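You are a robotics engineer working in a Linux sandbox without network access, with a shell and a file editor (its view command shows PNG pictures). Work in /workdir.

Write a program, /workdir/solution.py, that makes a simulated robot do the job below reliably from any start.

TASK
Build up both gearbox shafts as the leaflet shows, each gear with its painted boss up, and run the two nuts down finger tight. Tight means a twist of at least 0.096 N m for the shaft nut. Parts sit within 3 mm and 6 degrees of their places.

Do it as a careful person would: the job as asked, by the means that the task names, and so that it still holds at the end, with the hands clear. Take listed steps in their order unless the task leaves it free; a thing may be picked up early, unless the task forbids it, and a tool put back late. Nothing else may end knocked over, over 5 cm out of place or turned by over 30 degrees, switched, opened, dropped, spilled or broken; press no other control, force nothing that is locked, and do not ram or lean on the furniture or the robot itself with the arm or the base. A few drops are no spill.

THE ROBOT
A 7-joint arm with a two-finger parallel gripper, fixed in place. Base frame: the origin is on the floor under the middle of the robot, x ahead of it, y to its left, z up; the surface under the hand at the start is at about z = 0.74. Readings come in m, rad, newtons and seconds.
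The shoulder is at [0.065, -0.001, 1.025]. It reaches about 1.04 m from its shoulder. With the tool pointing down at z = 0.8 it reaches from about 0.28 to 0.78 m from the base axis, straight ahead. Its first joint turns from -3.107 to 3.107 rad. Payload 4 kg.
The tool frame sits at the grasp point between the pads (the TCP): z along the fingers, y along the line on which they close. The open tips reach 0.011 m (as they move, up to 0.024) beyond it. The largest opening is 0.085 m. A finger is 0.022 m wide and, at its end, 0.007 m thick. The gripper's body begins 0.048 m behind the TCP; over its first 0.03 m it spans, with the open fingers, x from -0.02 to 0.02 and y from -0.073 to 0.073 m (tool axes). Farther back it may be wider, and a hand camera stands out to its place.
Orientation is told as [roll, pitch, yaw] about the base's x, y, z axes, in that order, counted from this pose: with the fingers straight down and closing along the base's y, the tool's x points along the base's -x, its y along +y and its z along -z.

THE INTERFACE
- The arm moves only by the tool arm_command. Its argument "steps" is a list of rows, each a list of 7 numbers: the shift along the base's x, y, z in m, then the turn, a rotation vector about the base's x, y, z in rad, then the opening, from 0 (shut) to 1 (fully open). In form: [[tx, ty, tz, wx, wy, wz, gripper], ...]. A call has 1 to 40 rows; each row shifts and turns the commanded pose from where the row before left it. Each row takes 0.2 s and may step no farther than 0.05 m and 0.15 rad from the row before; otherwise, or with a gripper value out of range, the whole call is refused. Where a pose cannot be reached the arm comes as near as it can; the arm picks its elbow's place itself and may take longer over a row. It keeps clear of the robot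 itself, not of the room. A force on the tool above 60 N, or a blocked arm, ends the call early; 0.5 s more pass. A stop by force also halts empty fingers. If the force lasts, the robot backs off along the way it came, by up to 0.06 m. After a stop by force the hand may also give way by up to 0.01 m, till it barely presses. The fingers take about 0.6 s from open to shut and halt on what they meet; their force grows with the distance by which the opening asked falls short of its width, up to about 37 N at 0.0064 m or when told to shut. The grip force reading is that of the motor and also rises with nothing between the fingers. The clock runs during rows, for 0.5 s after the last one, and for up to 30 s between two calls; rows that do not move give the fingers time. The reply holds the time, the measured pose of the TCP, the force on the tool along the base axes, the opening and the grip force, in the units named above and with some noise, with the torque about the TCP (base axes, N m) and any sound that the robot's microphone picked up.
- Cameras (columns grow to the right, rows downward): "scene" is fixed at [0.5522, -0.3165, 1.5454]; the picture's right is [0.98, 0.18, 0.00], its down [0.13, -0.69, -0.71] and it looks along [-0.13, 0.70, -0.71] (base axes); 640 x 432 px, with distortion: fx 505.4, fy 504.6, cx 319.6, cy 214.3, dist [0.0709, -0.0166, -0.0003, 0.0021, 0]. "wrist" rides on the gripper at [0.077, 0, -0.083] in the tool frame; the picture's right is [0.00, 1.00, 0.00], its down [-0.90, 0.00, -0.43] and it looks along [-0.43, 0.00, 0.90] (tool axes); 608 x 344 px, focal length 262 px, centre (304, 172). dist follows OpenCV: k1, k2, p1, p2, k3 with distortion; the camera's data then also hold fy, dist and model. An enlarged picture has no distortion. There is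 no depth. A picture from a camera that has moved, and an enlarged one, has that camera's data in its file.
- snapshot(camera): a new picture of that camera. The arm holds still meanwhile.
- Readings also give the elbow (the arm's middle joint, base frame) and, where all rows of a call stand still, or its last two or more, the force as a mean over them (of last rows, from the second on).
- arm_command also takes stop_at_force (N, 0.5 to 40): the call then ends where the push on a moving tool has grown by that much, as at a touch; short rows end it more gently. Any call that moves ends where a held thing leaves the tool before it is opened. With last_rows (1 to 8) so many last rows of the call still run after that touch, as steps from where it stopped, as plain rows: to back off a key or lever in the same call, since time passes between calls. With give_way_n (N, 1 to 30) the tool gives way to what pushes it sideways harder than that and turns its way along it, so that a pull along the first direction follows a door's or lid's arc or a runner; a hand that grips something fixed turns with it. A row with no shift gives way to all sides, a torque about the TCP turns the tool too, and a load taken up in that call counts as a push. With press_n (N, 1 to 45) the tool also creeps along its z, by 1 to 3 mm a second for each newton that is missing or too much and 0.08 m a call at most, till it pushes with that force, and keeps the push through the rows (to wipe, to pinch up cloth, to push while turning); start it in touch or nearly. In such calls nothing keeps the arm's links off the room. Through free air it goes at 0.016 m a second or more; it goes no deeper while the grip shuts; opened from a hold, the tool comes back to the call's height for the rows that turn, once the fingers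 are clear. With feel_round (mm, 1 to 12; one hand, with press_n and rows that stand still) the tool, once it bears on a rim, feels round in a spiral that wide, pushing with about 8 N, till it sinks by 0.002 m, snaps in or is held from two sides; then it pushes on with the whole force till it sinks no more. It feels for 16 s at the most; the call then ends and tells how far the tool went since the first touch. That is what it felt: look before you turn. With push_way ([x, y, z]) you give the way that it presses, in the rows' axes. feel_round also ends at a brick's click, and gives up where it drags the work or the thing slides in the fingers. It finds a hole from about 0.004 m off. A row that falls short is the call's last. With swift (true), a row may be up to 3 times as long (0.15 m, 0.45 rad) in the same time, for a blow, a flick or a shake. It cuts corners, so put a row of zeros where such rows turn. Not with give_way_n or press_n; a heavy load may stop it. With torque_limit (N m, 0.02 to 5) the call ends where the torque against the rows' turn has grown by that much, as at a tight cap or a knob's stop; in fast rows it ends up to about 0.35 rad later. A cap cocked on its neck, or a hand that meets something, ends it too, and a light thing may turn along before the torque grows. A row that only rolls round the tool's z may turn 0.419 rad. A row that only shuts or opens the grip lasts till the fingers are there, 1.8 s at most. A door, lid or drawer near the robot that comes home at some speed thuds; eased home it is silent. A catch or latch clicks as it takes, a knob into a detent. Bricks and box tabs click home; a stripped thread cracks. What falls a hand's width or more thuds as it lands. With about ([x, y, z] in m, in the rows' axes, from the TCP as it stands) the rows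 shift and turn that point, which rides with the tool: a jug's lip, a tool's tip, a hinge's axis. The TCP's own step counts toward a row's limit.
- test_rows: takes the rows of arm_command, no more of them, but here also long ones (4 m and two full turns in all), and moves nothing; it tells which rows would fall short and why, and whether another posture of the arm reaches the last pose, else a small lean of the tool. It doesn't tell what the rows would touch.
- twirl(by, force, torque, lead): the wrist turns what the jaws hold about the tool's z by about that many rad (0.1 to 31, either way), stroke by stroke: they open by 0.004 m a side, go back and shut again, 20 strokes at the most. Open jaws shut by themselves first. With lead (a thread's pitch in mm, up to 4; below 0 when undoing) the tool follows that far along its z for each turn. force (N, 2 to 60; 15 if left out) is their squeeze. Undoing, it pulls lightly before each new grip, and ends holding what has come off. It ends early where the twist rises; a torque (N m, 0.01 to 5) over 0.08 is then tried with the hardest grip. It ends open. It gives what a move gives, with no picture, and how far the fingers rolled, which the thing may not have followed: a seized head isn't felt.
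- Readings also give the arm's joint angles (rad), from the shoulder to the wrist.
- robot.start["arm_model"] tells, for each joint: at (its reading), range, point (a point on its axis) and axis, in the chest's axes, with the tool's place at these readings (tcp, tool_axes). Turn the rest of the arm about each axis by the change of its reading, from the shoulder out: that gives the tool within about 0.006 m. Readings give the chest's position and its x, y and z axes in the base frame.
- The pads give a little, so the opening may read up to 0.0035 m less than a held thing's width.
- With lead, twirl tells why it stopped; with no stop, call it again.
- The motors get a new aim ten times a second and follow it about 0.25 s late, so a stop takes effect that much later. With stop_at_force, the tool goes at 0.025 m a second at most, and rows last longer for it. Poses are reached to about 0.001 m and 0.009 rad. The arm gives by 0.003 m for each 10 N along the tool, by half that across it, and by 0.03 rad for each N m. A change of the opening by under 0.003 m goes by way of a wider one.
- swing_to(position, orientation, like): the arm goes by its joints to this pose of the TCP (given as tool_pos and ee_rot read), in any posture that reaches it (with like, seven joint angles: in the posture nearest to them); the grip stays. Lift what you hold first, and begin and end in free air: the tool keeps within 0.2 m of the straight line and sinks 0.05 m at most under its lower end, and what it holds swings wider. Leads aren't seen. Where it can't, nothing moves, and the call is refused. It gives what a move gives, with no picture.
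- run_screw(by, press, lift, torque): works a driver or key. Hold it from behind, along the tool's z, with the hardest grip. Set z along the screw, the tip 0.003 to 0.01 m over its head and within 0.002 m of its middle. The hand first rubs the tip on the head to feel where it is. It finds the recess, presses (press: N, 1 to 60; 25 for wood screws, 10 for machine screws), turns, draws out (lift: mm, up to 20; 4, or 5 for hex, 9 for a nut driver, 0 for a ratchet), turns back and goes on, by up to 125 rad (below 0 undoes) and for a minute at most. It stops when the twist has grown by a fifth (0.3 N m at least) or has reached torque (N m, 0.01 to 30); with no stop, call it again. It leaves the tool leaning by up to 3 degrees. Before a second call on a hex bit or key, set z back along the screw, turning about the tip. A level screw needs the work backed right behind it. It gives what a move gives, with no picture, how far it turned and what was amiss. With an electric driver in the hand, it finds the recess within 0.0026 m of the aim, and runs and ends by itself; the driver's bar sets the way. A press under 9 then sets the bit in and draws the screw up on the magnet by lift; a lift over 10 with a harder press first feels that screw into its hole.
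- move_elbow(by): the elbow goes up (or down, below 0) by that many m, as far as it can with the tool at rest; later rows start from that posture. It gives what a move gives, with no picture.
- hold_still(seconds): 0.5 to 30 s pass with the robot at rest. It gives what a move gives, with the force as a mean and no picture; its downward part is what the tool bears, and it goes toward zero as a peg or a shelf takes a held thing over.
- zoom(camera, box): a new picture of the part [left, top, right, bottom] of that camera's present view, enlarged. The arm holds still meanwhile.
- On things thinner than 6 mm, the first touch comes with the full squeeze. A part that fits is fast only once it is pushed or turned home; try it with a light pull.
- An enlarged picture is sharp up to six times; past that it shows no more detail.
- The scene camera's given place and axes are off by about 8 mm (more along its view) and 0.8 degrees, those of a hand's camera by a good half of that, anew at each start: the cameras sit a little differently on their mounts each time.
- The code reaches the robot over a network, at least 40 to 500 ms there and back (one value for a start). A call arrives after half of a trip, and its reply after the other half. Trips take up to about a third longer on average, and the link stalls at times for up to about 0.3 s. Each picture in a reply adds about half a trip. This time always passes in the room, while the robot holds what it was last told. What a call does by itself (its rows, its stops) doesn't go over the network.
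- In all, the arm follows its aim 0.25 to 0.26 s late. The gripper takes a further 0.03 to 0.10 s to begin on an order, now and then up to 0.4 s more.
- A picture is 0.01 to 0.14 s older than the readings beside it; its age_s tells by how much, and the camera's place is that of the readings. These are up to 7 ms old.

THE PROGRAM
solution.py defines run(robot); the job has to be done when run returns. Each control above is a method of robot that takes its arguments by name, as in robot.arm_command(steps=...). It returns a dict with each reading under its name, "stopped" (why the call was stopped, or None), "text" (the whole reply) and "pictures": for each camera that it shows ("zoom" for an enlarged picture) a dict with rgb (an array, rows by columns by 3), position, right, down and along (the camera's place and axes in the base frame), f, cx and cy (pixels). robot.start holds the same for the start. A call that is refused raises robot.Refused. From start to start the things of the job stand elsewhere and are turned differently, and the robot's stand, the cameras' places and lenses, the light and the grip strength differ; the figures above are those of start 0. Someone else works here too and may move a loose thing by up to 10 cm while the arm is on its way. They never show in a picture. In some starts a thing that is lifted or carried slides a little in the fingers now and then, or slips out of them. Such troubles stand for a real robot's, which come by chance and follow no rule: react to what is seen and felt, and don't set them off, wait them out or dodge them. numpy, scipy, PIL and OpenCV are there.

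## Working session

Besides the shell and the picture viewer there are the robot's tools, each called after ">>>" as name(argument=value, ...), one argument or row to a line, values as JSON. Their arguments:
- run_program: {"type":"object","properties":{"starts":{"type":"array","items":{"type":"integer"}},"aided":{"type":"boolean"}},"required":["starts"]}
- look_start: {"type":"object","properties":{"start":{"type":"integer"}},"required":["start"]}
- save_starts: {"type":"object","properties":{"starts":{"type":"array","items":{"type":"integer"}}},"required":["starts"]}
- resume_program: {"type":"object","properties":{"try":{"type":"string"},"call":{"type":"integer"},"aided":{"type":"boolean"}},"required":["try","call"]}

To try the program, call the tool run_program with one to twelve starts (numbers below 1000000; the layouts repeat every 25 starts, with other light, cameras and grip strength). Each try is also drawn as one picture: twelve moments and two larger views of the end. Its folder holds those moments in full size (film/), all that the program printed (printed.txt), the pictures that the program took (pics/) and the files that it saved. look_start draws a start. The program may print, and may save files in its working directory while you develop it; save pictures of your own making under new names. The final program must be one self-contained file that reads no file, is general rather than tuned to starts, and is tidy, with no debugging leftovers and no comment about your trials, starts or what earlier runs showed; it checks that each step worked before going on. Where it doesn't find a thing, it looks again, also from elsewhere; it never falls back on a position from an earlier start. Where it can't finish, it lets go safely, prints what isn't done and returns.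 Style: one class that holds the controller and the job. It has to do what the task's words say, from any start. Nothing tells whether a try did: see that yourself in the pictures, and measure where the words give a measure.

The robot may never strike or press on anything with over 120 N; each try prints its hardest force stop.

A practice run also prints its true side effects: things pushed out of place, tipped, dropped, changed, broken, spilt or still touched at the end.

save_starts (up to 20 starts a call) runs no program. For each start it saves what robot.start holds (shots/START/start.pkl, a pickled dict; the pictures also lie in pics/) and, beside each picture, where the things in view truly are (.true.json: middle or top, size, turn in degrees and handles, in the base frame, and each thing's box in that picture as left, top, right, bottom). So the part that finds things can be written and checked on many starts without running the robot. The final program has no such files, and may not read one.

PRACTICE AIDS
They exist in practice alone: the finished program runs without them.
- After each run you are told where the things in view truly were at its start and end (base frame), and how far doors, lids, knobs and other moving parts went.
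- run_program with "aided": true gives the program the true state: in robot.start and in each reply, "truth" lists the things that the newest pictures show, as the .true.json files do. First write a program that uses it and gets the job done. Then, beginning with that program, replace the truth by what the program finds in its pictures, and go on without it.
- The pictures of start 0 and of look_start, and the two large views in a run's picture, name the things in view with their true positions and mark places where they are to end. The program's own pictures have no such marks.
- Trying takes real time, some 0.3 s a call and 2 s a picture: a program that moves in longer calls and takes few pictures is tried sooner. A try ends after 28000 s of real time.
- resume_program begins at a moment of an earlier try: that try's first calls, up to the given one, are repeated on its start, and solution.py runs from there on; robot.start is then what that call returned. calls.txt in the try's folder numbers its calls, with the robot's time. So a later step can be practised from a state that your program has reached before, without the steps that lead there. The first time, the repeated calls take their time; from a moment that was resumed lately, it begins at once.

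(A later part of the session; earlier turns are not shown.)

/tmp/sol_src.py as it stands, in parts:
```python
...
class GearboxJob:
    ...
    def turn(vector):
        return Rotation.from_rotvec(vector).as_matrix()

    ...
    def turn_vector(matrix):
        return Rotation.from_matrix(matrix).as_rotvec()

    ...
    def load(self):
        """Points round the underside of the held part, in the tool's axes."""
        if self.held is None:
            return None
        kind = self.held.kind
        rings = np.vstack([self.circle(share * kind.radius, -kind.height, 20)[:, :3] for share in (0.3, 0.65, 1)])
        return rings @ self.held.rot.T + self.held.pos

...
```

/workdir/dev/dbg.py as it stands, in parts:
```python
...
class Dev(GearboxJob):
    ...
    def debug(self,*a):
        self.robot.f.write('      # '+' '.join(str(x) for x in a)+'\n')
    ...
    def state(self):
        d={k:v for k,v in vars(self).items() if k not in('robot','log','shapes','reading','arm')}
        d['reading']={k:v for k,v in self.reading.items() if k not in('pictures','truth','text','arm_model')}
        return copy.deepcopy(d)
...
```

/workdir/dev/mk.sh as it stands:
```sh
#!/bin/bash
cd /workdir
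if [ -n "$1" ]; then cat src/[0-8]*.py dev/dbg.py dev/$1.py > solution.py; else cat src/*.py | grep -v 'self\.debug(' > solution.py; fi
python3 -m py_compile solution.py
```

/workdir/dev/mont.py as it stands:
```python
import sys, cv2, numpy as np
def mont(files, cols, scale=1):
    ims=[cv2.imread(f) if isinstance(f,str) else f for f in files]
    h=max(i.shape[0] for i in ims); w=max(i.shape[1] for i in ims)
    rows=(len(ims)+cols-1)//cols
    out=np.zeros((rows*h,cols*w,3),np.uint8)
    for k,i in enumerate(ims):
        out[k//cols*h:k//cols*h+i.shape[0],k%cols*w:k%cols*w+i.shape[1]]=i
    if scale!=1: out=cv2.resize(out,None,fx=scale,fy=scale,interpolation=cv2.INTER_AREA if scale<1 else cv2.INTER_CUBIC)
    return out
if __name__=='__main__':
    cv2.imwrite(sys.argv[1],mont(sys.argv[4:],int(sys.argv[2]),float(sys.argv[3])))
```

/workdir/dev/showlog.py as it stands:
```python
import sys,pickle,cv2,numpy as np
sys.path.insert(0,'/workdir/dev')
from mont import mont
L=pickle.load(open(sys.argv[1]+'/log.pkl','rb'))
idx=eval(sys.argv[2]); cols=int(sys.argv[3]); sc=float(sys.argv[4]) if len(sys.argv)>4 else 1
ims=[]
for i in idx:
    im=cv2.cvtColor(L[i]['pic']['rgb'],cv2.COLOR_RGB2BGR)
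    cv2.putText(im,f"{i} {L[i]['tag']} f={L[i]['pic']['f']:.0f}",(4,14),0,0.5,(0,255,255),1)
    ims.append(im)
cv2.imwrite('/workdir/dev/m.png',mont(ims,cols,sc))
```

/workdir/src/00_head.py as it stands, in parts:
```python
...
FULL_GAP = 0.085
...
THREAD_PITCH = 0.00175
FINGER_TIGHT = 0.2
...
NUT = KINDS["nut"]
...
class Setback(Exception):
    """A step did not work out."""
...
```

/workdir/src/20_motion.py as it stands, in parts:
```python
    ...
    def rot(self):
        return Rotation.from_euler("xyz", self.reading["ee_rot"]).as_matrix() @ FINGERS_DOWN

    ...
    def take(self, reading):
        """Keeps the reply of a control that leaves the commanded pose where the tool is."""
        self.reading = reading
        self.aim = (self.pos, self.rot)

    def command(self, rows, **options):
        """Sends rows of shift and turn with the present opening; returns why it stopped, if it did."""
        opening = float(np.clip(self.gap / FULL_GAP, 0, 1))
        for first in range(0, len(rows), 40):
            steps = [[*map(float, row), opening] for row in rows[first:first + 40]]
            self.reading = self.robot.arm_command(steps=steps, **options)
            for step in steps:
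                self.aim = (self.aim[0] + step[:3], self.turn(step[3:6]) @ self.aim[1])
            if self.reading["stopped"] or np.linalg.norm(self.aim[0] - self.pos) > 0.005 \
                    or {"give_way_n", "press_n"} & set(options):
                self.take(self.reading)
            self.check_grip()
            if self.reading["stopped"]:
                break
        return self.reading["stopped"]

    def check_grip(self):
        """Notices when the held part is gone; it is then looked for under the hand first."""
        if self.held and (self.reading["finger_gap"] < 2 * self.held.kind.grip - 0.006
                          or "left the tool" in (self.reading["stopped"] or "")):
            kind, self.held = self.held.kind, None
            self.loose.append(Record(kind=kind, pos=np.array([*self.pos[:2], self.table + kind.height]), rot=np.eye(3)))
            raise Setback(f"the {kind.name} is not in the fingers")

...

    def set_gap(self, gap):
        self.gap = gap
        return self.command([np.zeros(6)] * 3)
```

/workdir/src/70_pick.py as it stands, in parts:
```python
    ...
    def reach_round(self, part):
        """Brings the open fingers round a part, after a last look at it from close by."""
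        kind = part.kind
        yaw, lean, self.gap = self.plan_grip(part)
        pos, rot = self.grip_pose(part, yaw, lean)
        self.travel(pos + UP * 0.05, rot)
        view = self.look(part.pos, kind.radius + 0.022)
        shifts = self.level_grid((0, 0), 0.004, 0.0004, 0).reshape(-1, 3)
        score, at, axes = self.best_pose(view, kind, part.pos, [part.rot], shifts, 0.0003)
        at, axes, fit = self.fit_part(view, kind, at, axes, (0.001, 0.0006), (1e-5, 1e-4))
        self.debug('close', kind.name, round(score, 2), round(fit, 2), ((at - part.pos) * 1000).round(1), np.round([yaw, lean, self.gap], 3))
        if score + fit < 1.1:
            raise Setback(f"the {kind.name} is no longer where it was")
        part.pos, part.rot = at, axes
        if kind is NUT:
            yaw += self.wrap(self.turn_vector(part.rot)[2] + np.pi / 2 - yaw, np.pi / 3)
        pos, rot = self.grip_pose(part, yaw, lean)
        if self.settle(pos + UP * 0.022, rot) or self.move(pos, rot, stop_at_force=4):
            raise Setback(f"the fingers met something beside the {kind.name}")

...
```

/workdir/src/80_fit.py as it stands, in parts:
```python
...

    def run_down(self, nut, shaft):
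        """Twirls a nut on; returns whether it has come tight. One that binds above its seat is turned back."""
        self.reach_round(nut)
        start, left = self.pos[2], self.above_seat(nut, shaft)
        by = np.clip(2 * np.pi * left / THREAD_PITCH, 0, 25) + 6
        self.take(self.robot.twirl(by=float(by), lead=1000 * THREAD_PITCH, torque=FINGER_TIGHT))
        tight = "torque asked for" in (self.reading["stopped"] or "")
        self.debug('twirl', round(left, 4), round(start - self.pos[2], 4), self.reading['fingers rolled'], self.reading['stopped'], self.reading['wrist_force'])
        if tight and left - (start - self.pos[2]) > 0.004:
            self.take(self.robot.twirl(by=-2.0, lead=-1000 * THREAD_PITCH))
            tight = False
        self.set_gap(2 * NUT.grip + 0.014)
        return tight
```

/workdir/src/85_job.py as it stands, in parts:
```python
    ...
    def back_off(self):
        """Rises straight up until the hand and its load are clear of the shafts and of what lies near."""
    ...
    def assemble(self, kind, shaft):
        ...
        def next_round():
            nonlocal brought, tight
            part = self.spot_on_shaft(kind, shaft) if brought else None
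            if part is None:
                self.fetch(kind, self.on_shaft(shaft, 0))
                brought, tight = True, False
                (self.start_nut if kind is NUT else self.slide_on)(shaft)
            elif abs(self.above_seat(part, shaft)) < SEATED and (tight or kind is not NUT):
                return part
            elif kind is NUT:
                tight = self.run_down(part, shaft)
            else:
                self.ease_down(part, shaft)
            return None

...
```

```bash
cd /workdir; grep -n "nut I" runs/013_start26/trace.txt | head -1; awk '/\[nut I\]/{f=1} f' runs/013_start26/trace.txt | cut -c1-290 | head -70
```

```text
307:263 t=450.9 [nut I] arm_command {'rows': 9, 'sum': [-12.4, 160.39, 13.92, -0.0, 0.0, 0.18], 'g': np.float64(0.052)} -> [0.4245, 0.5197, 0.9597] [0.0, -0.002, -2.189] F[-0.4, 0.1, 0.3] T[-0.01, 0.0, -0.01] g0.052 0.1 
263 t=450.9 [nut I] arm_command {'rows': 9, 'sum': [-12.4, 160.39, 13.92, -0.0, 0.0, 0.18], 'g': np.float64(0.052)} -> [0.4245, 0.5197, 0.9597] [0.0, -0.002, -2.189] F[-0.4, 0.1, 0.3] T[-0.01, 0.0, -0.01] g0.052 0.1 
264 t=None [nut I] zoom {'camera': 'wrist', 'box': [108, 21, 502, 244]} -> None None FNone TNone gNone None pic 64
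265 t=453.7 [nut I] arm_command {'rows': 9, 'sum': [-4.11, -6.86, -142.42, 0.0, -0.0, 0.32], 'g': np.float64(0.038)} -> [0.4223, 0.5122, 0.8191] [-0.004, -0.003, -1.866] F[-0.2, -0.1, 0.5] T[0.01, 0.02, 0.02] g0.0377 0.0 
266 t=None [nut I] zoom {'camera': 'wrist', 'box': [210, 130, 399, 237]} -> None None FNone TNone gNone None pic 65
      # close nut 0.71 0.92 [-0.2 -0.8 -0. ] [4.421 0.    0.038]
267 t=455.2 [nut I] arm_command {'rows': 2, 'sum': [-0.26, -0.55, -28.35, 0.0, -0.0, -0.1], 'g': np.float64(0.038)} -> [0.4213, 0.5112, 0.7904] [-0.002, -0.002, -1.955] F[-0.6, 0.1, 0.4] T[-0.02, 0.01, 0.0] g0.0385 0.1 
268 t=456.2 [nut I] arm_command {'rows': 2, 'sum': [0.23, 0.3, -0.11, 0.0, -0.0, -0.0], 'g': np.float64(0.038)} -> [0.4219, 0.5122, 0.7903] [-0.002, -0.002, -1.966] F[0.0, 0.4, -0.9] T[0.0, -0.02, -0.01] g0.0385 0.0 
269 t=457.9 [nut I] arm_command {'stop_at_force': 4, 'rows': 2, 'sum': [0.02, -0.05, -22.07, 0.0, -0.0, 0.0], 'g': np.float64(0.038)} -> [0.4227, 0.5122, 0.7683] [-0.002, -0.002, -1.966] F[0.4, 0.1, 0.5] T[0.0, 0.02, -0.02] g0.038 0.1 
270 t=459.4 [nut I] arm_command {'rows': 3, 'sum': [0.0, 0.0, 0.0, 0.0, 0.0, 0.0], 'g': np.float64(0.014)} -> [0.4226, 0.5123, 0.7683] [0.005, 0.002, -1.965] F[0.0, -0.17, -0.03] T[-0.01, 0.02, 0.0] g0.0242 19.6 
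271 t=461.2 [nut I] arm_command {'rows': 6, 'sum': [0.38, 0.19, 50.14, 0.0, -0.0, -0.0], 'g': np.float64(0.014)} -> [0.4233, 0.5123, 0.817] [0.005, 0.002, -1.965] F[-1.1, 0.0, 0.3] T[-0.01, 0.0, -0.01] g0.0242 20.2 
272 t=463.6 [nut I] arm_command {'rows': 8, 'sum': [0.46, 0.0, 121.99, 0.0, -0.0, -0.0], 'g': np.float64(0.014)} -> [0.4235, 0.5121, 0.9389] [0.007, 0.001, -1.965] F[0.1, -0.2, 0.1] T[0.02, 0.01, -0.01] g0.0242 19.8 
273 t=468.4 [nut I] arm_command {'rows': 21, 'sum': [-77.33, -59.88, -1.21, 0.0, 0.0, 2.03], 'g': np.float64(0.014)} -> [0.3473, 0.4529, 0.9381] [0.004, 0.002, 0.068] F[0.2, -0.1, -0.7] T[0.0, 0.01, 0.0] g0.0242 20.1 
274 t=None [nut I] zoom {'camera': 'wrist', 'box': [227, 190, 384, 279]} -> None None FNone TNone gNone None pic 66
      # held nut 0.61 1.0 [ 0.3 -0.2 -0.9] [-0.2  0.6  0.1]
275 t=470.0 [nut I] arm_command {'rows': 2, 'sum': [-0.32, 0.02, -17.85, -0.0, -0.01, 0.0], 'g': np.float64(0.014)} -> [0.3466, 0.4536, 0.9209] [0.004, -0.009, 0.068] F[-0.2, 0.0, -0.4] T[0.02, 0.0, 0.01] g0.0242 19.8 
276 t=471.0 [nut I] arm_command {'rows': 2, 'sum': [-0.15, -0.36, -0.18, -0.0, -0.0, -0.0], 'g': np.float64(0.014)} -> [0.3467, 0.4525, 0.9208] [0.004, -0.009, 0.068] F[0.6, -0.1, -1.0] T[0.02, -0.01, -0.02] g0.0242 20.1 
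277 t=472.3 [nut I] arm_command {'stop_at_force': 4, 'give_way_n': 2, 'rows': 3, 'sum': [0.0, 0.0, -9.42, 0.0, 0.0, 0.0], 'g': np.float64(0.014)} -> [0.3466, 0.4524, 0.9114] [0.002, -0.007, 0.068] F[1.0, 0.5, -0.8] T[0.01, -0.01, 0.0] g0.0242 20.3 
      # shift 0.144 [-65.6   0.2 144. ] [1.0, 0.5, -0.8] None
278 t=479.5 [nut I] arm_command {'press_n': 5, 'torque_limit': 0.15, 'about': [0.00027891536796664784, -9.730802675922412e-05, -0.027547989228746572], 'rows': 30, 'sum': [0.0, 0.0, 0.0, 0.0, 0.0, -4.5], 'g': np.float64(0.014)} -> [0.3466, 0.4527, 0.9103] [-0.002, -0.01, 1.859] F[-0.5, -1.0
      # started [-66.3   0.6 142.9] [-0.5, -1.0, 5.5] None
279 t=480.3 [nut I] arm_command {'stop_at_force': 10, 'give_way_n': 2, 'rows': 1, 'sum': [0.0, 0.0, 1.0, 0.0, 0.0, 0.0], 'g': np.float64(0.014)} -> [0.3466, 0.4527, 0.9103] [-0.002, -0.01, 1.859] F[-1.2, -1.3, 2.8] T[-0.05, 0.03, 0.03] g0.0242 19.6 
      # shift 0.1439199980793524 [-66.3   0.6 142.9] [-1.2, -1.3, 2.8] None
280 t=482.2 [nut I] arm_command {'rows': 3, 'sum': [0.0, 0.0, 0.0, 0.0, 0.0, 0.0], 'g': np.float64(0.034)} -> [0.3466, 0.4527, 0.9103] [-0.002, -0.01, 1.859] F[-0.07, -0.05, -0.1] T[0.0, 0.02, -0.02] g0.0345 0.0 
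281 t=483.2 [nut I] arm_command {'rows': 2, 'sum': [0.0, 0.0, 22.88, 0.0, 0.0, 0.0], 'g': np.float64(0.034)} -> [0.3471, 0.4515, 0.9312] [0.0, -0.01, 1.859] F[-0.4, 0.0, 0.1] T[0.01, -0.05, -0.01] g0.0345 0.0 
282 t=484.2 [nut I] arm_command {'rows': 2, 'sum': [-0.28, 0.17, 2.34, -0.01, -0.0, 0.01], 'g': np.float64(0.034)} -> [0.3469, 0.4523, 0.9332] [0.004, 0.002, 1.859] F[-0.8, -0.1, -0.3] T[0.0, -0.01, 0.01] g0.0345 0.0 
283 t=None [nut I] zoom {'camera': 'wrist', 'box': [173, 127, 438, 277]} -> None None FNone TNone gNone None pic 67
      # shaft nut 0.72 0.99 [ 0.1  0.5 10. ]
284 t=489.6 [nut I] arm_command {'rows': 22, 'sum': [-0.14, 0.05, 26.78, 0.0, -0.0, 2.08], 'g': np.float64(0.038)} -> [0.3455, 0.4524, 0.9612] [0.002, 0.001, -2.341] F[0.2, 1.2, 0.2] T[0.02, 0.0, -0.03] g0.0385 0.0 
285 t=None [nut I] zoom {'camera': 'wrist', 'box': [210, 131, 401, 239]} -> None None FNone TNone gNone None pic 68
      # close nut 0.76 0.91 [-0.3  0.  -0. ] [3.946 0.    0.038]
286 t=490.9 [nut I] arm_command {'rows': 2, 'sum': [0.09, 0.04, -28.05, 0.0, 0.0, 0.01], 'g': np.float64(0.038)} -> [0.3459, 0.4525, 0.9314] [0.0, 0.002, -2.332] F[1.2, 0.4, -0.3] T[0.01, 0.01, -0.01] g0.0385 0.1 
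287 t=491.9 [nut I] arm_command {'rows': 2, 'sum': [0.12, -0.01, 0.58, -0.0, 0.0, 0.0], 'g': np.float64(0.038)} -> [0.3464, 0.4531, 0.9328] [0.002, 0.002, -2.332] F[0.7, 0.6, 0.1] T[0.02, -0.04, 0.03] g0.0385 0.1 
288 t=493.6 [nut I] arm_command {'stop_at_force': 4, 'rows': 2, 'sum': [-0.06, -0.22, -21.91, -0.0, 0.0, 0.0], 'g': np.float64(0.038)} -> [0.3466, 0.4528, 0.911] [0.002, 0.002, -2.332] F[0.4, -0.1, 0.0] T[0.01, 0.02, 0.04] g0.0385 0.1 
289 t=555.2 [nut I] twirl {'by': 31.0, 'lead': 1.75, 'torque': 0.2} -> [0.3461, 0.4521, 0.9077] [-0.005, -0.004, 0.808] F[-0.03, -0.06, 0.04] T[-0.02, -0.03, -0.01] g0.0369 0.1 fingers rolled: 15.708 / strokes: 6
      # twirl 0.01 0.0033 15.708 None [0.1, 0.0, -0.2]
290 t=556.5 [nut I] arm_command {'rows': 3, 'sum': [0.0, 0.0, 0.0, 0.0, 0.0, 0.0], 'g': np.float64(0.038)} -> [0.346, 0.4521, 0.9077] [-0.005, -0.004, 0.808] F[-0.03, 0.04, -0.26] T[0.02, 0.01, -0.03] g0.0369 0.0 
291 t=557.5 [nut I] arm_command {'rows': 2, 'sum': [-0.1, 0.0, 25.21, -0.0, -0.0, 0.0], 'g': np.float64(0.038)} -> [0.3469, 0.4515, 0.9339] [-0.005, -0.004, 0.808] F[-0.2, -0.4, -0.2] T[0.02, 0.01, 0.01] g0.0369 0.2 
292 t=559.5 [nut I] arm_command {'rows': 7, 'sum': [0.18, 0.56, 1.58, 0.0, 0.01, -0.24], 'g': np.float64(0.038)} -> [0.3458, 0.453, 0.9345] [0.0, 0.0, 0.569] F[-0.4, 0.5, 0.1] T[-0.02, 0.03, 0.02] g0.0369 0.1 
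293 t=None [nut I] zoom {'camera': 'wrist', 'box': [172, 126, 435, 275]} -> None None FNone TNone gNone None pic 69
      # shaft nut 0.83 0.91 [0.6 0.4 5.5]
294 t=561.7 [nut I] arm_command {'rows': 29, 'sum': [0.24, -0.19, 21.88, 0.0, 0.0, -2.91], 'g': np.float64(0.038)} -> [0.3457, 0.451, 0.9365] [0.005, -0.001, 0.213] F[-1.1, -0.5, -0.3] T[-0.02, -0.02, 0.05] g0.0369 0.1 out of reach, approached as far as the arm can: row 5 (row 5: joint 6, 
295 t=None [nut I] zoom {'camera': 'wrist', 'box': [201, 143, 413, 263]} -> None None FNone TNone gNone None pic 70
      # close nut 0.71 0.98 [ 0.7 -0.1  0. ] [3.943 0.    0.038]
296 t=563.0 [nut I] arm_command {'rows': 26, 'sum': [1.49, 1.39, -7.9, -0.01, 0.01, -2.54], 'g': np.float64(0.038)} -> [0.346, 0.4489, 0.9368] [0.007, 0.0, 0.202] F[-0.2, -0.1, 0.3] T[0.01, 0.0, 0.01] g0.0369 0.0 out of reach, approached as far as the arm can: row 2 (row 2: joint 6, 7 at i
297 t=564.1 [nut I] arm_command {'rows': 26, 'sum': [1.19, 3.49, -8.2, -0.01, 0.01, -2.53], 'g': np.float64(0.038)} -> [0.3457, 0.4469, 0.9358] [0.007, 0.0, 0.194] F[0.3, 0.2, 0.1] T[-0.06, 0.0, 0.0] g0.0369 0.0 out of reach, approached as far as the arm can: row 2 (row 2: joint 6, 7 at it
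298 t=565.1 [nut I] arm_command {'rows': 26, 'sum': [1.49, 5.49, -7.2, -0.01, 0.01, -2.53], 'g': np.float64(0.038)} -> [0.3455, 0.4434, 0.9354] [0.016, -0.002, 0.176] F[0.4, 0.8, 0.0] T[-0.01, -0.01, -0.06] g0.0369 0.0 out of reach, approached as far as the arm can: row 2 (row 2: joint 6, 
299 t=566.2 [nut I] arm_command {'stop_at_force': 4, 'rows': 25, 'sum': [1.69, 8.99, -28.8, -0.02, 0.02, -2.51], 'g': np.float64(0.038)} -> [0.3455, 0.4412, 0.9347] [0.016, -0.001, 0.167] F[-0.4, 0.1, -0.5] T[0.01, -0.02, -0.02] g0.0369 0.0 out of reach, approached as far as the arm can: r
300 t=568.6 [nut I] twirl {'by': 25.761639564319673, 'lead': 1.75, 'torque': 0.2} -> [0.3455, 0.4411, 0.9347] [0.022, -0.004, 0.168] F[0.05, -0.12, -0.05] T[0.0, 0.04, -0.04] g0.0 15.7 fingers rolled: 0.0 / strokes: 0 / stopped: the jaws are shut, and hold nothing
      # twirl 0.0055 0.0 0.0 the jaws are shut, and hold nothing [-0.2, -0.9, -0.1]
301 t=570.2 [nut I] arm_command {'rows': 3, 'sum': [0.0, 0.0, 0.0, 0.0, 0.0, 0.0], 'g': np.float64(0.038)} -> [0.3455, 0.4411, 0.9347] [0.022, -0.004, 0.168] F[-0.01, 0.34, -0.07] T[0.0, 0.02, -0.04] g0.0381 0.1 
302 t=571.1 [nut I] arm_command {'rows': 2, 'sum': [0.99, 11.35, 0.13, -0.02, 0.0, 0.02], 'g': np.float64(0.038)} -> [0.3455, 0.4434, 0.9345] [0.012, -0.011, 0.169] F[0.8, -0.1, 1.2] T[0.02, -0.02, 0.02] g0.0381 0.1 out of reach, approached as far as the arm can: row 1 (row 1: joint 6, 7 a
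303 t=None [nut I] zoom {'camera': 'wrist', 'box': [187, 129, 449, 277]} -> None None FNone TNone gNone None pic 71
      # shaft nut 0.74 0.97 [ 0.4 -0.2  5.8]
304 t=572.4 [nut I] arm_command {'rows': 25, 'sum': [0.99, 9.05, 22.34, -0.0, 0.03, -2.5], 'g': np.float64(0.038)} -> [0.3453, 0.4414, 0.9346] [0.021, -0.013, 0.159] F[-0.2, 0.1, -0.5] T[0.03, -0.01, -0.03] g0.0381 0.1 out of reach, approached as far as the arm can: row 2 (row 2: joint 6, 
305 t=None [nut I] zoom {'camera': 'wrist', 'box': [215, 146, 429, 267]} -> None None FNone TNone gNone None pic 72
      # close nut 0.72 0.95 [ 0.4 -0.1 -0. ] [3.95  0.    0.038]
306 t=573.7 [nut I] arm_command {'rows': 25, 'sum': [1.64, 10.93, -5.76, -0.01, 0.04, -2.49], 'g': np.float64(0.038)} -> [0.3454, 0.4384, 0.9336] [0.023, -0.012, 0.15] F[0.3, -0.7, 0.1] T[0.03, 0.01, -0.02] g0.0381 0.0 out of reach, approached as far as the arm can: row 2 (row 2: joint 6, 
307 t=574.7 [nut I] arm_command {'rows': 25, 'sum': [1.54, 13.93, -4.76, -0.01, 0.04, -2.48], 'g': np.float64(0.038)} -> [0.3451, 0.4364, 0.9333] [0.03, -0.014, 0.141] F[-0.4, 1.0, 0.4] T[0.01, -0.01, 0.01] g0.0381 0.0 out of reach, approached as far as the arm can: row 2 (row 2: joint 6, 
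308 t=575.7 [nut I] arm_command {'rows': 25, 'sum': [1.84, 15.93, -4.46, -0.02, 0.05, -2.47], 'g': np.float64(0.038)} -> [0.3449, 0.4343, 0.9327] [0.029, -0.014, 0.128] F[0.4, -0.9, 0.5] T[-0.02, 0.01, 0.03] g0.0381 0.1 out of reach, approached as far as the arm can: row 2 (row 2: joint 6,
309 t=576.8 [nut I] arm_command {'stop_at_force': 4, 'rows': 25, 'sum': [2.04, 18.03, -25.86, -0.02, 0.05, -2.46], 'g': np.float64(0.038)} -> [0.3457, 0.4321, 0.9326] [0.038, -0.016, 0.119] F[0.2, 0.0, -0.1] T[0.0, -0.02, 0.01] g0.0381 0.1 out of reach, approached as far as the arm can: ro
310 t=579.2 [nut I] twirl {'by': 26.645521388439995, 'lead': 1.75, 'torque': 0.2} -> [0.3458, 0.4321, 0.9326] [0.038, -0.016, 0.119] F[0.09, 0.12, 0.06] T[0.03, 0.03, -0.02] g0.0001 17.9 fingers rolled: 0.0 / strokes: 0 / stopped: the jaws are shut, and hold nothing
      # twirl 0.0058 0.0 0.0 the jaws are shut, and hold nothing [0.2, -0.7, -0.5]
311 t=580.9 [nut I] arm_command {'rows': 3, 'sum': [0.0, 0.0, 0.0, 0.0, 0.0, 0.0], 'g': np.float64(0.038)} -> [0.3458, 0.4321, 0.9326] [0.038, -0.016, 0.119] F[-0.05, 0.1, -0.08] T[0.02, -0.01, -0.03] g0.0379 0.1 
312 t=581.7 [nut I] arm_command {'rows': 2, 'sum': [0.69, 20.35, 2.23, -0.04, 0.01, 0.03], 'g': np.float64(0.038)} -> [0.3457, 0.4334, 0.9325] [0.032, -0.014, 0.126] F[0.8, 0.0, 0.6] T[0.01, 0.02, -0.01] g0.0379 0.1 out of reach, approached as far as the arm can: row 1 (row 1: joint 6, 7 a
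313 t=None [nut I] zoom {'camera': 'wrist', 'box': [202, 130, 465, 279]} -> None None FNone TNone gNone None pic 73
      # shaft nut 0.6 0.87 [ 0.6 -0.2  5.8]
314 t=583.1 [nut I] arm_command {'rows': 25, 'sum': [0.79, 19.05, 24.42, -0.02, 0.05, -2.46], 'g': np.float64(0.038)} -> [0.3457, 0.4314, 0.9326] [0.033, -0.014, 0.117] F[0.1, 0.3, 0.1] T[0.0, -0.02, 0.01] g0.0379 0.2 out of reach, approached as far as the arm can: row 2 (row 2: joint 6, 7
315 t=None [nut I] zoom {'camera': 'wrist', 'box': [230, 148, 446, 270]} -> None None FNone TNone gNone None pic 74
      # close nut 0.59 0.8 [ 0.8 -0.1 -0. ] [3.951 0.    0.038]
316 t=584.4 [nut I] arm_command {'rows': 25, 'sum': [1.59, 20.99, -3.68, -0.02, 0.05, -2.44], 'g': np.float64(0.038)} -> [0.3453, 0.4288, 0.9317] [0.042, -0.015, 0.101] F[0.4, 0.7, -0.7] T[0.03, 0.02, 0.02] g0.0379 0.2 out of reach, approached as far as the arm can: row 2 (row 2: joint 6, 
```

```bash
cd /workdir; grep "#" runs/013_start25/trace.txt | cut -c1-200 | head -90
```

```text
      # close red gear 0.78 0.95 [-0.3 -0.2  0. ] [4.451 0.    0.044]
      # LET GO
      # shaft red gear 0.28 0.3 [-0.2 -0.1 -1.9]
      # shaft red gear 0.26 0.41 [ 0.   0.4 -1.8]
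      # close red gear 0.46 0.97 [-0.  -3.3  0. ] [4.451 0.    0.044]
      # held red gear 0.64 0.97 [ 0.4 -0.1 -0.7] [ 0.1 -0.3 -0.5]
      # shift 0.06900000000000003 [-65.9  -0.4  68.5] [-0.6, 0.0, -1.1] None
      # shaft red gear 0.78 0.87 [ 0.2 -0.3 -0.4]
      # close orange gear 0.78 0.94 [-0.3  0.4  0. ] [3.665 0.    0.056]
      # held orange gear 0.69 0.91 [ 0.4 -0.1 -1.2] [-0.3  0.9  0. ]
      # shift 0.08300000000000005 [65.8 -0.1 82.6] [-0.5, 0.4, -4.0] None
      # shaft orange gear 0.86 0.97 [0.1 0.1 1.5]
      # close sleeve 0.62 0.9 [-0.2  0.3  0. ] [4.189 0.    0.042]
      # held sleeve 0.6 0.93 [ 0.2 -0.1 -1.1] [-0.2 -0.1 -0. ]
      # shift 0.07900000000000001 [-66.5   0.2  79. ] [0.1, 0.1, 0.6] None
      # shaft sleeve 0.7 0.79 [-0.1  0.2 -1.2]
      # close sleeve 0.7 0.89 [0.1 0.  0. ] [3.403 0.    0.042]
      # held sleeve 0.61 0.9 [-0.5 -0.1 -0.6] [-0.1  0.1 -0. ]
      # shift 0.08900000000000002 [66.3 -0.3 88.1] [0.5, -0.4, 0.3] None
      # shaft sleeve 0.79 0.79 [-0.   0.2 -0.1]
      # close yellow gear 0.81 0.98 [-0. -0.  0.] [4.189 0.    0.052]
      # LET GO
      # close yellow gear 0.83 0.97 [-0.6  0.3  0. ] [4.712 0.    0.052]
      # held yellow gear 0.69 0.97 [-0.5 -0.2 -0.1] [-0.2  0.8 -0. ]
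      # shift 0.076 [-66.1  -0.2  76.7] [-0.8, -0.7, -3.0] None
      # shaft yellow gear 0.69 0.87 [ 0.  -0.1 -0.5]
      # close green gear 0.74 0.89 [-0.8 -0.1  0. ] [3.665 0.4   0.056]
      # LET GO
      # close green gear 0.75 0.9 [-0.7  0.4  0. ] [3.665 0.4   0.056]
      # held green gear 0.57 0.96 [ 0.4 -0.1 -0.5] [-0.4 -0.1 -0.1]
      # shift 0.081 [65.8 -0.  81.1] [0.0, -1.0, -4.2] None
      # shaft green gear 0.85 0.98 [0.  0.3 1.2]
      # close thrust ring 0.83 0.93 [-0.3 -0.1  0. ] [3.927 0.    0.054]
      # held thrust ring 0.72 0.96 [ 0.3 -0.1 -1.1] [-0.1 -0.1 -0. ]
      # shift 0.1 [ 66.2   0.3 100.8] [-0.7, 0.0, 0.7] None
      # shaft thrust ring 0.8 0.83 [-0.1 -0.  -0.9]
      # close blue gear 0.77 0.98 [-0.4 -0.1  0. ] [4.451 0.    0.056]
      # held blue gear 0.63 0.94 [ 0.3 -0.1 -0.8] [ 0.  -0.4  0.7]
      # shift 0.098 [-66.    0.2  98.7] [0.5, 0.3, 0.5] None
      # shaft blue gear 0.77 0.97 [0.4 0.4 0.9]
      # close purple gear 0.7 0.93 [-0.5 -0.2  0. ] [3.403 0.3   0.056]
      # held purple gear 0.56 0.96 [ 0.7 -0.1 -0.7] [ 0.4 -0.4 -1. ]
      # shift 0.10999999999999999 [ 66.2   0.  111.3] [-2.8, -0.6, -1.1] None
      # shaft purple gear 0.79 0.96 [0.4 0.4 1.4]
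      # close bearing 0.76 0.95 [-0.2 -0.2  0. ] [4.189 0.    0.056]
      # held bearing 0.72 0.96 [ 0.2 -0.1 -0.5] [ 0.  -0.5 -0. ]
      # shift 0.12 [-66.4  -0.6 120.8] [0.1, 0.3, 0.3] None
      # shaft bearing 0.71 0.87 [-0.7 -0.1  0.8]
      # close bearing 0.87 0.8 [-0.5 -0.1  0. ] [3.403 0.    0.056]
      # held bearing 0.7 0.95 [ 0.3 -0.1 -0.3] [ 0.1 -0.5  0. ]
      # shift 0.132 [ 65.7   0.2 132.4] [-0.2, -0.3, 0.5] None
      # shaft bearing 0.83 0.86 [ 0.3  0.5 -0. ]
      # close nut 0.72 0.99 [ 0.6  0.1 -0. ] [6.958 0.    0.038]
      # held nut 0.62 0.99 [ 0.4 -0.1 -1.2] [0.2 0.4 0.3]
      # shift 0.144 [-65.7   0.4 145.9] [0.0, 0.4, -0.1] stopped in row 3: the force on the tool changed by as much as was asked; the commanded pose now lies on the row's line, as far along as the too
      # started [-66.3   0.5 143. ] [-1.6, 0.4, 3.3] None
      # shift 0.14398274249191578 [-66.3   0.5 143. ] [-2.8, 0.9, 2.6] None
      # shaft nut 0.71 0.96 [0.  0.8 9.3]
      # close nut 0.75 0.92 [-0.3  0.   0. ] [3.865 0.    0.038]
      # twirl 0.0093 0.0025 15.882 None [0.3, 0.8, 0.3]
      # shaft nut 0.74 0.93 [0.8 0.7 4.9]
      # close nut 0.72 0.99 [0.9 0.1 0. ] [3.674 0.    0.038]
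      # twirl 0.0049 0.0 0.0 the jaws are shut, and hold nothing [0.0, -0.4, -0.9]
      # shaft nut 0.77 0.98 [ 0.5 -0.1  5.6]
      # close nut 0.77 0.98 [ 0.4 -0.1 -0. ] [3.686 0.    0.038]
      # twirl 0.0056 0.0003 0.0 the jaws are shut, and hold nothing [-0.8, 0.1, 0.4]
      # shaft nut 0.66 0.91 [0.9 0.4 4.9]
      # close nut 0.64 0.88 [ 1.   0.3 -0. ] [3.68  0.    0.038]
      # twirl 0.0049 0.0 0.0 the jaws are shut, and hold nothing [-0.3, 0.0, 0.6]
      # shaft nut 0.62 0.84 [0.7 0.4 5.1]
      # close nut 0.58 0.79 [ 1.   0.3 -0. ] [3.682 0.    0.038]
      # twirl 0.0051 0.0 0.0 the jaws are shut, and hold nothing [0.6, -0.8, 0.2]
      # shaft nut 0.62 0.82 [0.8 0.3 5.1]
      # close nut 0.66 0.88 [ 0.9  0.4 -0. ] [3.684 0.    0.038]
      # twirl 0.0051 -0.0001 0.0 the jaws are shut, and hold nothing [0.3, -0.4, -0.5]
      # shaft nut 0.74 0.96 [0.8 0.4 5.4]
      # close nut 0.77 0.98 [ 0.6  0.4 -0. ] [3.686 0.    0.038]
      # twirl 0.0054 0.0 0.0 the jaws are shut, and hold nothing [-0.8, -0.1, -0.1]
      # shaft nut 0.82 0.99 [0.5 0.3 5.6]
      # close nut 0.81 1.0 [0.6 0.2 0. ] [3.682 0.    0.038]
      # twirl 0.0056 0.0001 0.0 the jaws are shut, and hold nothing [-0.2, -0.7, -0.3]
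      # shaft nut 0.83 1.0 [0.3 0.1 5.5]
      # close nut 0.85 1.0 [0.4 0.5 0. ] [3.68  0.    0.038]
      # twirl 0.0055 -0.0001 0.0 the jaws are shut, and hold nothing [0.3, 0.6, -0.2]
      # shaft nut 0.84 1.0 [0.3 0.  6.1]
      # close nut 0.85 1.0 [ 0.3  0.1 -0. ] [3.678 0.    0.038]
      # twirl 0.0061 0.0 0.0 the jaws are shut, and hold nothing [0.3, -0.9, 0.6]
      # shaft nut 0.86 1.0 [0.3 0.  6.3]
      # close nut 0.83 1.0 [-0.1 -0.1 -0. ] [3.678 0.    0.038]
      # twirl 0.0063 0.0009 0.0 the jaws are shut, and hold nothing [0.0, 0.0, -0.2]
```

```bash
cd /workdir; python3 - <<'E'
import pickle,numpy as np
S=pickle.load(open('runs/013_start26/state.pkl','rb'))
print(S['start']['arm_model']['range'])
for c in (288,289,292,294): print(c,S['states'][c]['reading']['joint angles'],list(S['states'][c]['reading'].keys()))
E
grep "^294 " runs/013_start26/trace.txt | cut -c200-600; grep -B7 -A3 "LET GO" runs/013_start25/trace.txt | cut -c1-330
```

```text
[[-3.05433, 3.05433], [-2.19911, 2.19911], [-3.05433, 3.05433], [0.03491, 2.53073], [-3.05433, 3.05433], [-2.04204, 2.04204], [-3.05433, 3.05433]]
288 [0.93, 0.654, -0.129, 1.381, 0.089, 1.112, -0.264] ['stopped', 'clock', 'tool_pos', 'ee_rot', 'wrist_force', 'wrist_torque', 'finger_gap', 'finger_force', 'joint angles', 'elbow', "joints allow a turn about the tool's z of", 'chest position', 'chest axes']
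289 [1.344, 0.696, 0.597, 1.41, -0.398, 1.154, -3.03] ['stopped', 'clock', 'tool_pos', 'ee_rot', 'wrist_force', 'mean force', 'wrist_torque', 'finger_gap', 'finger_force', 'joint angles', 'elbow', 'chest position', 'chest axes', 'fingers rolled', 'strokes']
292 [1.543, 0.801, 1.056, 1.37, -0.693, 1.361, -3.058] ['stopped', 'clock', 'tool_pos', 'ee_rot', 'wrist_force', 'wrist_torque', 'finger_gap', 'finger_force', 'joint angles', 'elbow', "joints allow a turn about the tool's z of", 'chest position', 'chest axes']
294 [1.592, 1.361, 2.025, 1.382, -1.436, 2.049, -3.058] ['stopped', 'clock', 'tool_pos', 'ee_rot', 'wrist_force', 'wrist_torque', 'finger_gap', 'finger_force', 'joint angles', 'elbow', 'out of reach, approached as far as the arm can', "joints allow a turn about the tool's z of", 'chest position', 'chest axes']
, 0.05] g0.0369 0.1 out of reach, approached as far as the arm can: row 5 (row 5: joint 6, 7 at its end (1 is at the shoulder); short by 0.001 m and 0.087 rad)
45 t=111.0 [red gear I] arm_command {'rows': 2, 'sum': [-0.27, -0.4, -27.99, -0.0, 0.0, -0.0], 'g': np.float64(0.0444)} -> [0.164, 0.6039, 0.7995] [0.0, 0.0, -1.829] F[-0.8, -0.3, -0.5] T[0.03, -0.03, -0.02] g0.0437 0.2 
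46 t=112.2 [red gear I] arm_command {'rows': 2, 'sum': [-0.4, 0.6, 0.75, -0.0, 0.0, -0.0], 'g': np.float64(0.0444)} -> [0.1629, 0.6052, 0.8002] [0.0, 0.002, -1.829] F[0.0, -0.5, 0.3] T[0.01, 0.01, 0.01] g0.0437 0.1 
47 t=113.3 [red gear I] arm_command {'rows': 2, 'sum': [-0.01, 0.15, 0.5, -0.0, 0.0, -0.0], 'g': np.float64(0.0444)} -> [0.1631, 0.6052, 0.8013] [0.0, 0.001, -1.838] F[0.0, -0.1, -0.3] T[-0.01, -0.01, 0.04] g0.0437 0.0 
48 t=115.1 [red gear I] arm_command {'stop_at_force': 4, 'rows': 2, 'sum': [-0.08, 0.15, -21.88, -0.0, 0.0, 0.0], 'g': np.float64(0.0444)} -> [0.1629, 0.6052, 0.7798] [0.0, 0.0, -1.838] F[-0.8, 0.2, 0.0] T[0.03, -0.02, 0.0] g0.0437 0.2 
49 t=116.9 [red gear I] arm_command {'rows': 3, 'sum': [0.0, 0.0, 0.0, 0.0, 0.0, 0.0], 'g': np.float64(0.0204)} -> [0.1628, 0.6052, 0.7799] [0.0, 0.002, -1.829] F[-0.24, 0.07, 0.26] T[-0.02, -0.03, -0.01] g0.0293 20.1 
50 t=118.9 [red gear I] arm_command {'rows': 6, 'sum': [-0.08, -0.27, 50.21, -0.0, 0.0, 0.0], 'g': np.float64(0.0204)} -> [0.163, 0.6061, 0.8305] [0.0, 0.0, -1.829] F[-0.7, -0.3, -1.5] T[0.04, -0.04, 0.0] g0.0293 20.3 
51 t=121.4 [red gear I] arm_command {'rows': 8, 'sum': [0.13, 0.59, 109.76, -0.0, 0.0, 0.0], 'g': np.float64(0.0204)} -> [0.1621, 0.6079, 0.9398] [0.0, 0.0, -1.829] F[-0.2, 0.1, -0.3] T[-0.02, -0.01, -0.01] g0.02 0.0 stopped in row 8: the held thing left the tool; the commanded pose is now the measured one
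      # LET GO
52 t=122.9 [red gear I] arm_command {'rows': 3, 'sum': [0.0, 0.0, 0.0, 0.0, 0.0, 0.0], 'g': np.float64(0.028)} -> [0.1621, 0.6079, 0.9399] [0.0, 0.002, -1.829] F[0.02, -0.15, -0.03] T[-0.02, -0.03, 0.01] g0.0282 0.1 
53 t=126.3 [red gear I] arm_command {'rows': 13, 'sum': [219.74, -190.97, -4.93, 0.0, 0.0, -0.49], 'g': np.float64(0.028)} -> [0.3805, 0.4153, 0.9335] [-0.002, 0.005, -2.321] F[-0.5, 0.6, 0.3] T[0.02, 0.01, 0.02] g0.0282 0.0 
54 t=None [red gear I] zoom {'camera': 'wrist', 'box': [196, 98, 412, 220]} -> None None FNone TNone gNone None pic 21
--
138 t=276.2 [yellow gear I] arm_command {'rows': 9, 'sum': [-8.93, -12.92, -141.18, 0.0, 0.0, -0.06], 'g': np.float64(0.0524)} -> [0.3364, 0.5533, 0.8271] [0.002, -0.002, -2.089] F[-0.6, 0.0, 0.0] T[-0.02, -0.01, 0.03] g0.0523 0.1 
139 t=None [yellow gear I] zoom {'camera': 'wrist', 'box': [180, 103, 429, 244]} -> None None FNone TNone gNone None pic 40
      # close yellow gear 0.81 0.98 [-0. -0.  0.] [4.189 0.    0.052]
140 t=277.7 [yellow gear I] arm_command {'rows': 2, 'sum': [0.19, 0.08, -28.12, 0.0, 0.0, -0.0], 'g': np.float64(0.0524)} -> [0.3372, 0.5532, 0.8014] [0.002, -0.002, -2.098] F[0.2, 0.1, 0.2] T[0.0, 0.03, -0.04] g0.0523 0.1 
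141 t=278.9 [yellow gear I] arm_command {'rows': 2, 'sum': [-0.08, 0.14, -0.93, 0.0, 0.0, 0.0], 'g': np.float64(0.0524)} -> [0.3364, 0.5542, 0.7991] [0.002, 0.0, -2.098] F[-1.2, -0.2, -0.1] T[0.03, 0.02, 0.03] g0.0523 0.0 
142 t=280.7 [yellow gear I] arm_command {'stop_at_force': 4, 'rows': 2, 'sum': [0.2, -0.21, -22.12, 0.0, 0.0, 0.0], 'g': np.float64(0.0524)} -> [0.3367, 0.5541, 0.7764] [0.0, 0.002, -2.093] F[-0.2, 0.5, -0.5] T[0.01, 0.03, -0.02] g0.0523 0.0 
143 t=282.2 [yellow gear I] arm_command {'rows': 3, 'sum': [0.0, 0.0, 0.0, 0.0, 0.0, 0.0], 'g': np.float64(0.0284)} -> [0.3367, 0.5541, 0.7764] [0.0, 0.002, -2.093] F[0.06, 0.06, -0.4] T[0.02, 0.02, 0.02] g0.0284 0.1 
      # LET GO
144 t=283.8 [yellow gear I] arm_command {'rows': 3, 'sum': [0.0, 0.0, 0.0, 0.0, 0.0, 0.0], 'g': np.float64(0.0364)} -> [0.3368, 0.5541, 0.7764] [0.0, 0.002, -2.093] F[-0.18, 0.19, -0.14] T[-0.02, 0.02, 0.02] g0.0364 0.1 
145 t=285.1 [yellow gear I] arm_command {'rows': 2, 'sum': [-0.08, 0.33, 33.24, -0.0, 0.0, -0.0], 'g': np.float64(0.0364)} -> [0.3383, 0.5557, 0.812] [0.0, 0.004, -2.093] F[0.1, -0.2, -0.2] T[-0.01, -0.01, 0.01] g0.0364 0.1 
146 t=287.6 [yellow gear I] arm_command {'rows': 9, 'sum': [7.26, 13.06, 157.4, -0.0, 0.0, 0.06], 'g': np.float64(0.0364)} -> [0.3462, 0.5665, 0.9685] [0.002, 0.003, -2.033] F[0.5, -0.7, 0.0] T[0.0, -0.02, 0.03] g0.0364 0.0 
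--
      # close green gear 0.74 0.89 [-0.8 -0.1  0. ] [3.665 0.4   0.056]
171 t=328.3 [green gear O] arm_command {'rows': 2, 'sum': [-1.09, -0.03, -27.12, -0.0, -0.0, 0.0], 'g': np.float64(0.0564)} -> [0.7536, 0.43, 0.7998] [-0.002, 0.4, -2.614] F[-0.6, -0.2, -0.8] T[0.01, 0.02, 0.02] g0.0562 0.1 
172 t=329.5 [green gear O] arm_command {'rows': 2, 'sum': [0.04, 0.06, 0.32, -0.0, -0.0, -0.0], 'g': np.float64(0.0564)} -> [0.7538, 0.4301, 0.8016] [-0.002, 0.401, -2.614] F[0.7, 0.9, 0.4] T[-0.01, -0.01, 0.0] g0.0562 0.1 
173 t=330.6 [green gear O] arm_command {'rows': 2, 'sum': [-0.03, 0.03, -0.31, -0.0, -0.0, -0.0], 'g': np.float64(0.0564)} -> [0.7536, 0.4302, 0.8003] [-0.002, 0.4, -2.623] F[-0.2, 0.0, -0.7] T[0.0, 0.0, 0.01] g0.0562 0.1 
174 t=332.4 [green gear O] arm_command {'stop_at_force': 4, 'rows': 2, 'sum': [0.04, -0.01, -21.85, -0.0, -0.0, 0.0], 'g': np.float64(0.0564)} -> [0.7531, 0.4316, 0.7785] [-0.002, 0.401, -2.623] F[-0.2, -1.0, 0.7] T[-0.02, -0.04, -0.05] g0.0562 0.0 
175 t=334.0 [green gear O] arm_command {'rows': 3, 'sum': [0.0, 0.0, 0.0, 0.0, 0.0, 0.0], 'g': np.float64(0.0324)} -> [0.7534, 0.4311, 0.7787] [0.0, 0.402, -2.622] F[0.39, -0.3, 0.27] T[-0.04, -0.05, 0.03] g0.0409 18.8 
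176 t=336.4 [green gear O] arm_command {'rows': 6, 'sum': [-0.1, 0.42, 50.06, 0.0, 0.0, -0.0], 'g': np.float64(0.0324)} -> [0.7533, 0.4315, 0.8297] [-0.002, 0.399, -2.623] F[0.3, -0.1, -0.7] T[0.0, 0.01, 0.02] g0.0323 0.1 stopped in row 6: the held thing left the tool; the commanded pose is now the measured one
      # LET GO
177 t=337.9 [green gear O] arm_command {'rows': 3, 'sum': [0.0, 0.0, 0.0, 0.0, 0.0, 0.0], 'g': np.float64(0.0403)} -> [0.7532, 0.4314, 0.8295] [-0.002, 0.399, -2.623] F[-0.05, 0.04, 0.23] T[0.04, 0.0, 0.03] g0.0403 0.1 
178 t=340.5 [green gear O] arm_command {'rows': 9, 'sum': [-46.98, -29.79, 133.31, -0.03, 0.04, 0.04], 'g': np.float64(0.0403)} -> [0.7068, 0.4009, 0.9644] [0.002, 0.351, -2.585] F[-0.4, -0.4, 0.4] T[0.03, 0.0, -0.02] g0.0403 0.0 
179 t=None [green gear O] zoom {'camera': 'wrist', 'box': [108, 25, 497, 245]} -> None None FNone TNone gNone None pic 47
```

```bash
cd /workdir; python3 dev/showlog.py runs/013_start25 "[39,40,41,42]" 2 1; python3 - <<'E'
import pickle,numpy as np
L=pickle.load(open('runs/013_start25/log.pkl','rb'))
for i in (39,40,41,42): print(i,[t['centre'] for t in L[i]['truth'] if 'yellow' in t['name']])
S=pickle.load(open('runs/012_start3/state.pkl','rb'))
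for c in sorted(S['states'])[-14:]: print(c,S['states'][c]['reading']['joint angles'])
E
```

```text
39 [[0.337, 0.554, 0.751]]
40 [[0.337, 0.554, 0.751]]
41 [[0.321, 0.604, 0.751]]
42 [[0.321, 0.604, 0.751]]
526 [0.37, 0.744, 0.611, 1.319, -0.428, 1.204, -1.988]
527 [0.37, 0.744, 0.611, 1.319, -0.428, 1.204, -1.988]
528 [0.37, 0.744, 0.611, 1.321, -0.428, 1.204, -1.988]
529 [0.37, 0.744, 0.613, 1.321, -0.428, 1.203, -1.988]
530 [0.37, 0.744, 0.613, 1.321, -0.428, 1.203, -1.988]
531 [0.454, 0.787, 0.799, 1.342, -0.578, 1.241, -2.923]
532 [0.454, 0.787, 0.799, 1.342, -0.578, 1.241, -2.923]
533 [0.454, 0.787, 0.799, 1.342, -0.578, 1.241, -2.923]
534 [0.469, 0.796, 0.806, 1.342, -0.565, 1.23, -2.939]
535 [0.469, 0.796, 0.806, 1.342, -0.565, 1.23, -2.939]
536 [0.469, 0.796, 0.806, 1.342, -0.565, 1.23, -2.939]
537 [0.038, 0.696, -0.01, 1.326, 0.012, 1.108, -0.068]
538 [0.038, 0.696, -0.01, 1.326, 0.012, 1.108, -0.068]
539 [0.038, 0.696, -0.01, 1.326, 0.012, 1.108, -0.068]
```

View /workdir/dev/m.png

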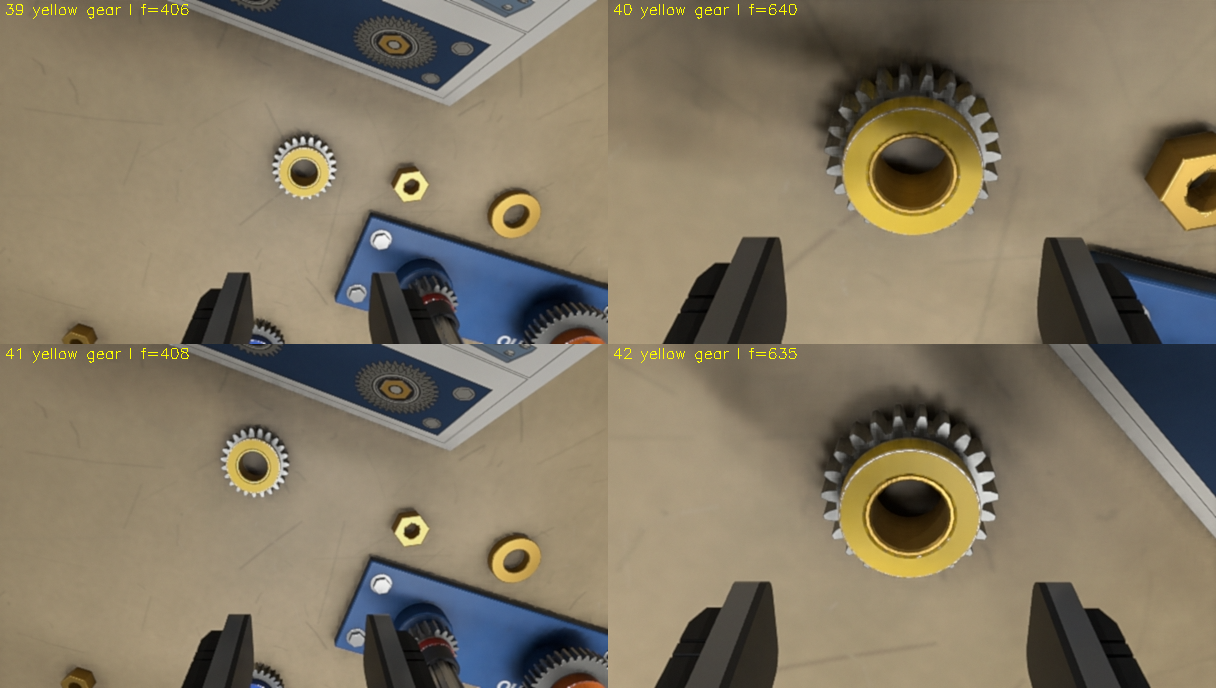

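```bash
cd /workdir; python3 - <<'E'
s=open('src/20_motion.py').read()
a=s.index('    def command('); b=s.index('    def check_grip')
s=s[:a]+'''    def command(self, rows, **options):
        """Sends rows of shift and turn with the present opening; returns why it ended early, if it did."""
        opening, stopped = float(np.clip(self.gap / FULL_GAP, 0, 1)), None
        yielding = "give_way_n" in options or "press_n" in options
        for first in range(0, len(rows), 40):
            steps = [[*map(float, row), opening] for row in rows[first:first + 40]]
            self.reading = self.robot.arm_command(steps=steps, **options)
            for step in steps:
                self.aim = (self.aim[0] + step[:3], self.turn(step[3:6]) @ self.aim[1])
            short = np.linalg.norm(self.aim[0] - self.pos) > 0.008 \\
                or np.linalg.norm(self.turn_vector(self.aim[1] @ self.rot.T)) > 0.08
            stopped = self.reading["stopped"] or ("the arm fell short" if short and not yielding else None)
            if stopped or yielding:
                self.take(self.reading)
            self.check_grip()
            if stopped:
                break
        return stopped

'''+s[b:]
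s=s.replace('''    def set_gap(self''','''    def unwind(self):
        """Brings the last joint to the middle of its range and the elbow up."""
        angle = self.reading["joint angles"][6]
        count = int(abs(angle) / 0.4) + 1
        self.command([np.r_[0, 0, 0, self.rot[:, 2] * angle / count]] * count)
        if abs(self.reading["joint angles"][2]) > 0.25:
            self.take(self.robot.move_elbow(by=0.3))

    def set_gap(self''')
open('src/20_motion.py','w').write(s)
s=open('src/80_fit.py').read()
a=s.index('    def run_down(')
s=s[:a]+'''    def twirl_nut(self, nut, by):
        """Turns a nut on its thread by so many radians at the most; returns whether it has come tight."""
        self.reach_round(nut)
        self.take(self.robot.twirl(by=float(by), lead=1000 * THREAD_PITCH * np.sign(by), torque=FINGER_TIGHT))
        tight = by > 0 and "torque asked for" in (self.reading["stopped"] or "")
        self.debug('twirl', by, self.reading['fingers rolled'], self.reading['stopped'], self.reading['wrist_force'], self.reading['joint angles'])
        self.set_gap(2 * NUT.grip + 0.014)
        self.back_off()
        self.unwind()
        self.debug('unwound', self.reading['joint angles'])
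        return tight
'''
open('src/80_fit.py','w').write(s)
s=open('src/85_job.py').read()
s=s.replace("tight = self.run_down(part, shaft)","tight = self.twirl_nut(part, -2.0 if tight else 25.0)")
open('src/85_job.py','w').write(s)
s=open('src/70_pick.py').read()
s=s.replace('''            raise Setback(f"the fingers met something beside the {kind.name}")''','''            raise Setback(f"the fingers did not get round the {kind.name}")''')
open('src/70_pick.py','w').write(s)
E
dev/mk.sh full; python3 dev/showlog.py runs/013_start25 "[20,21,23,24]" 2 1
```

```text
(no output)
```

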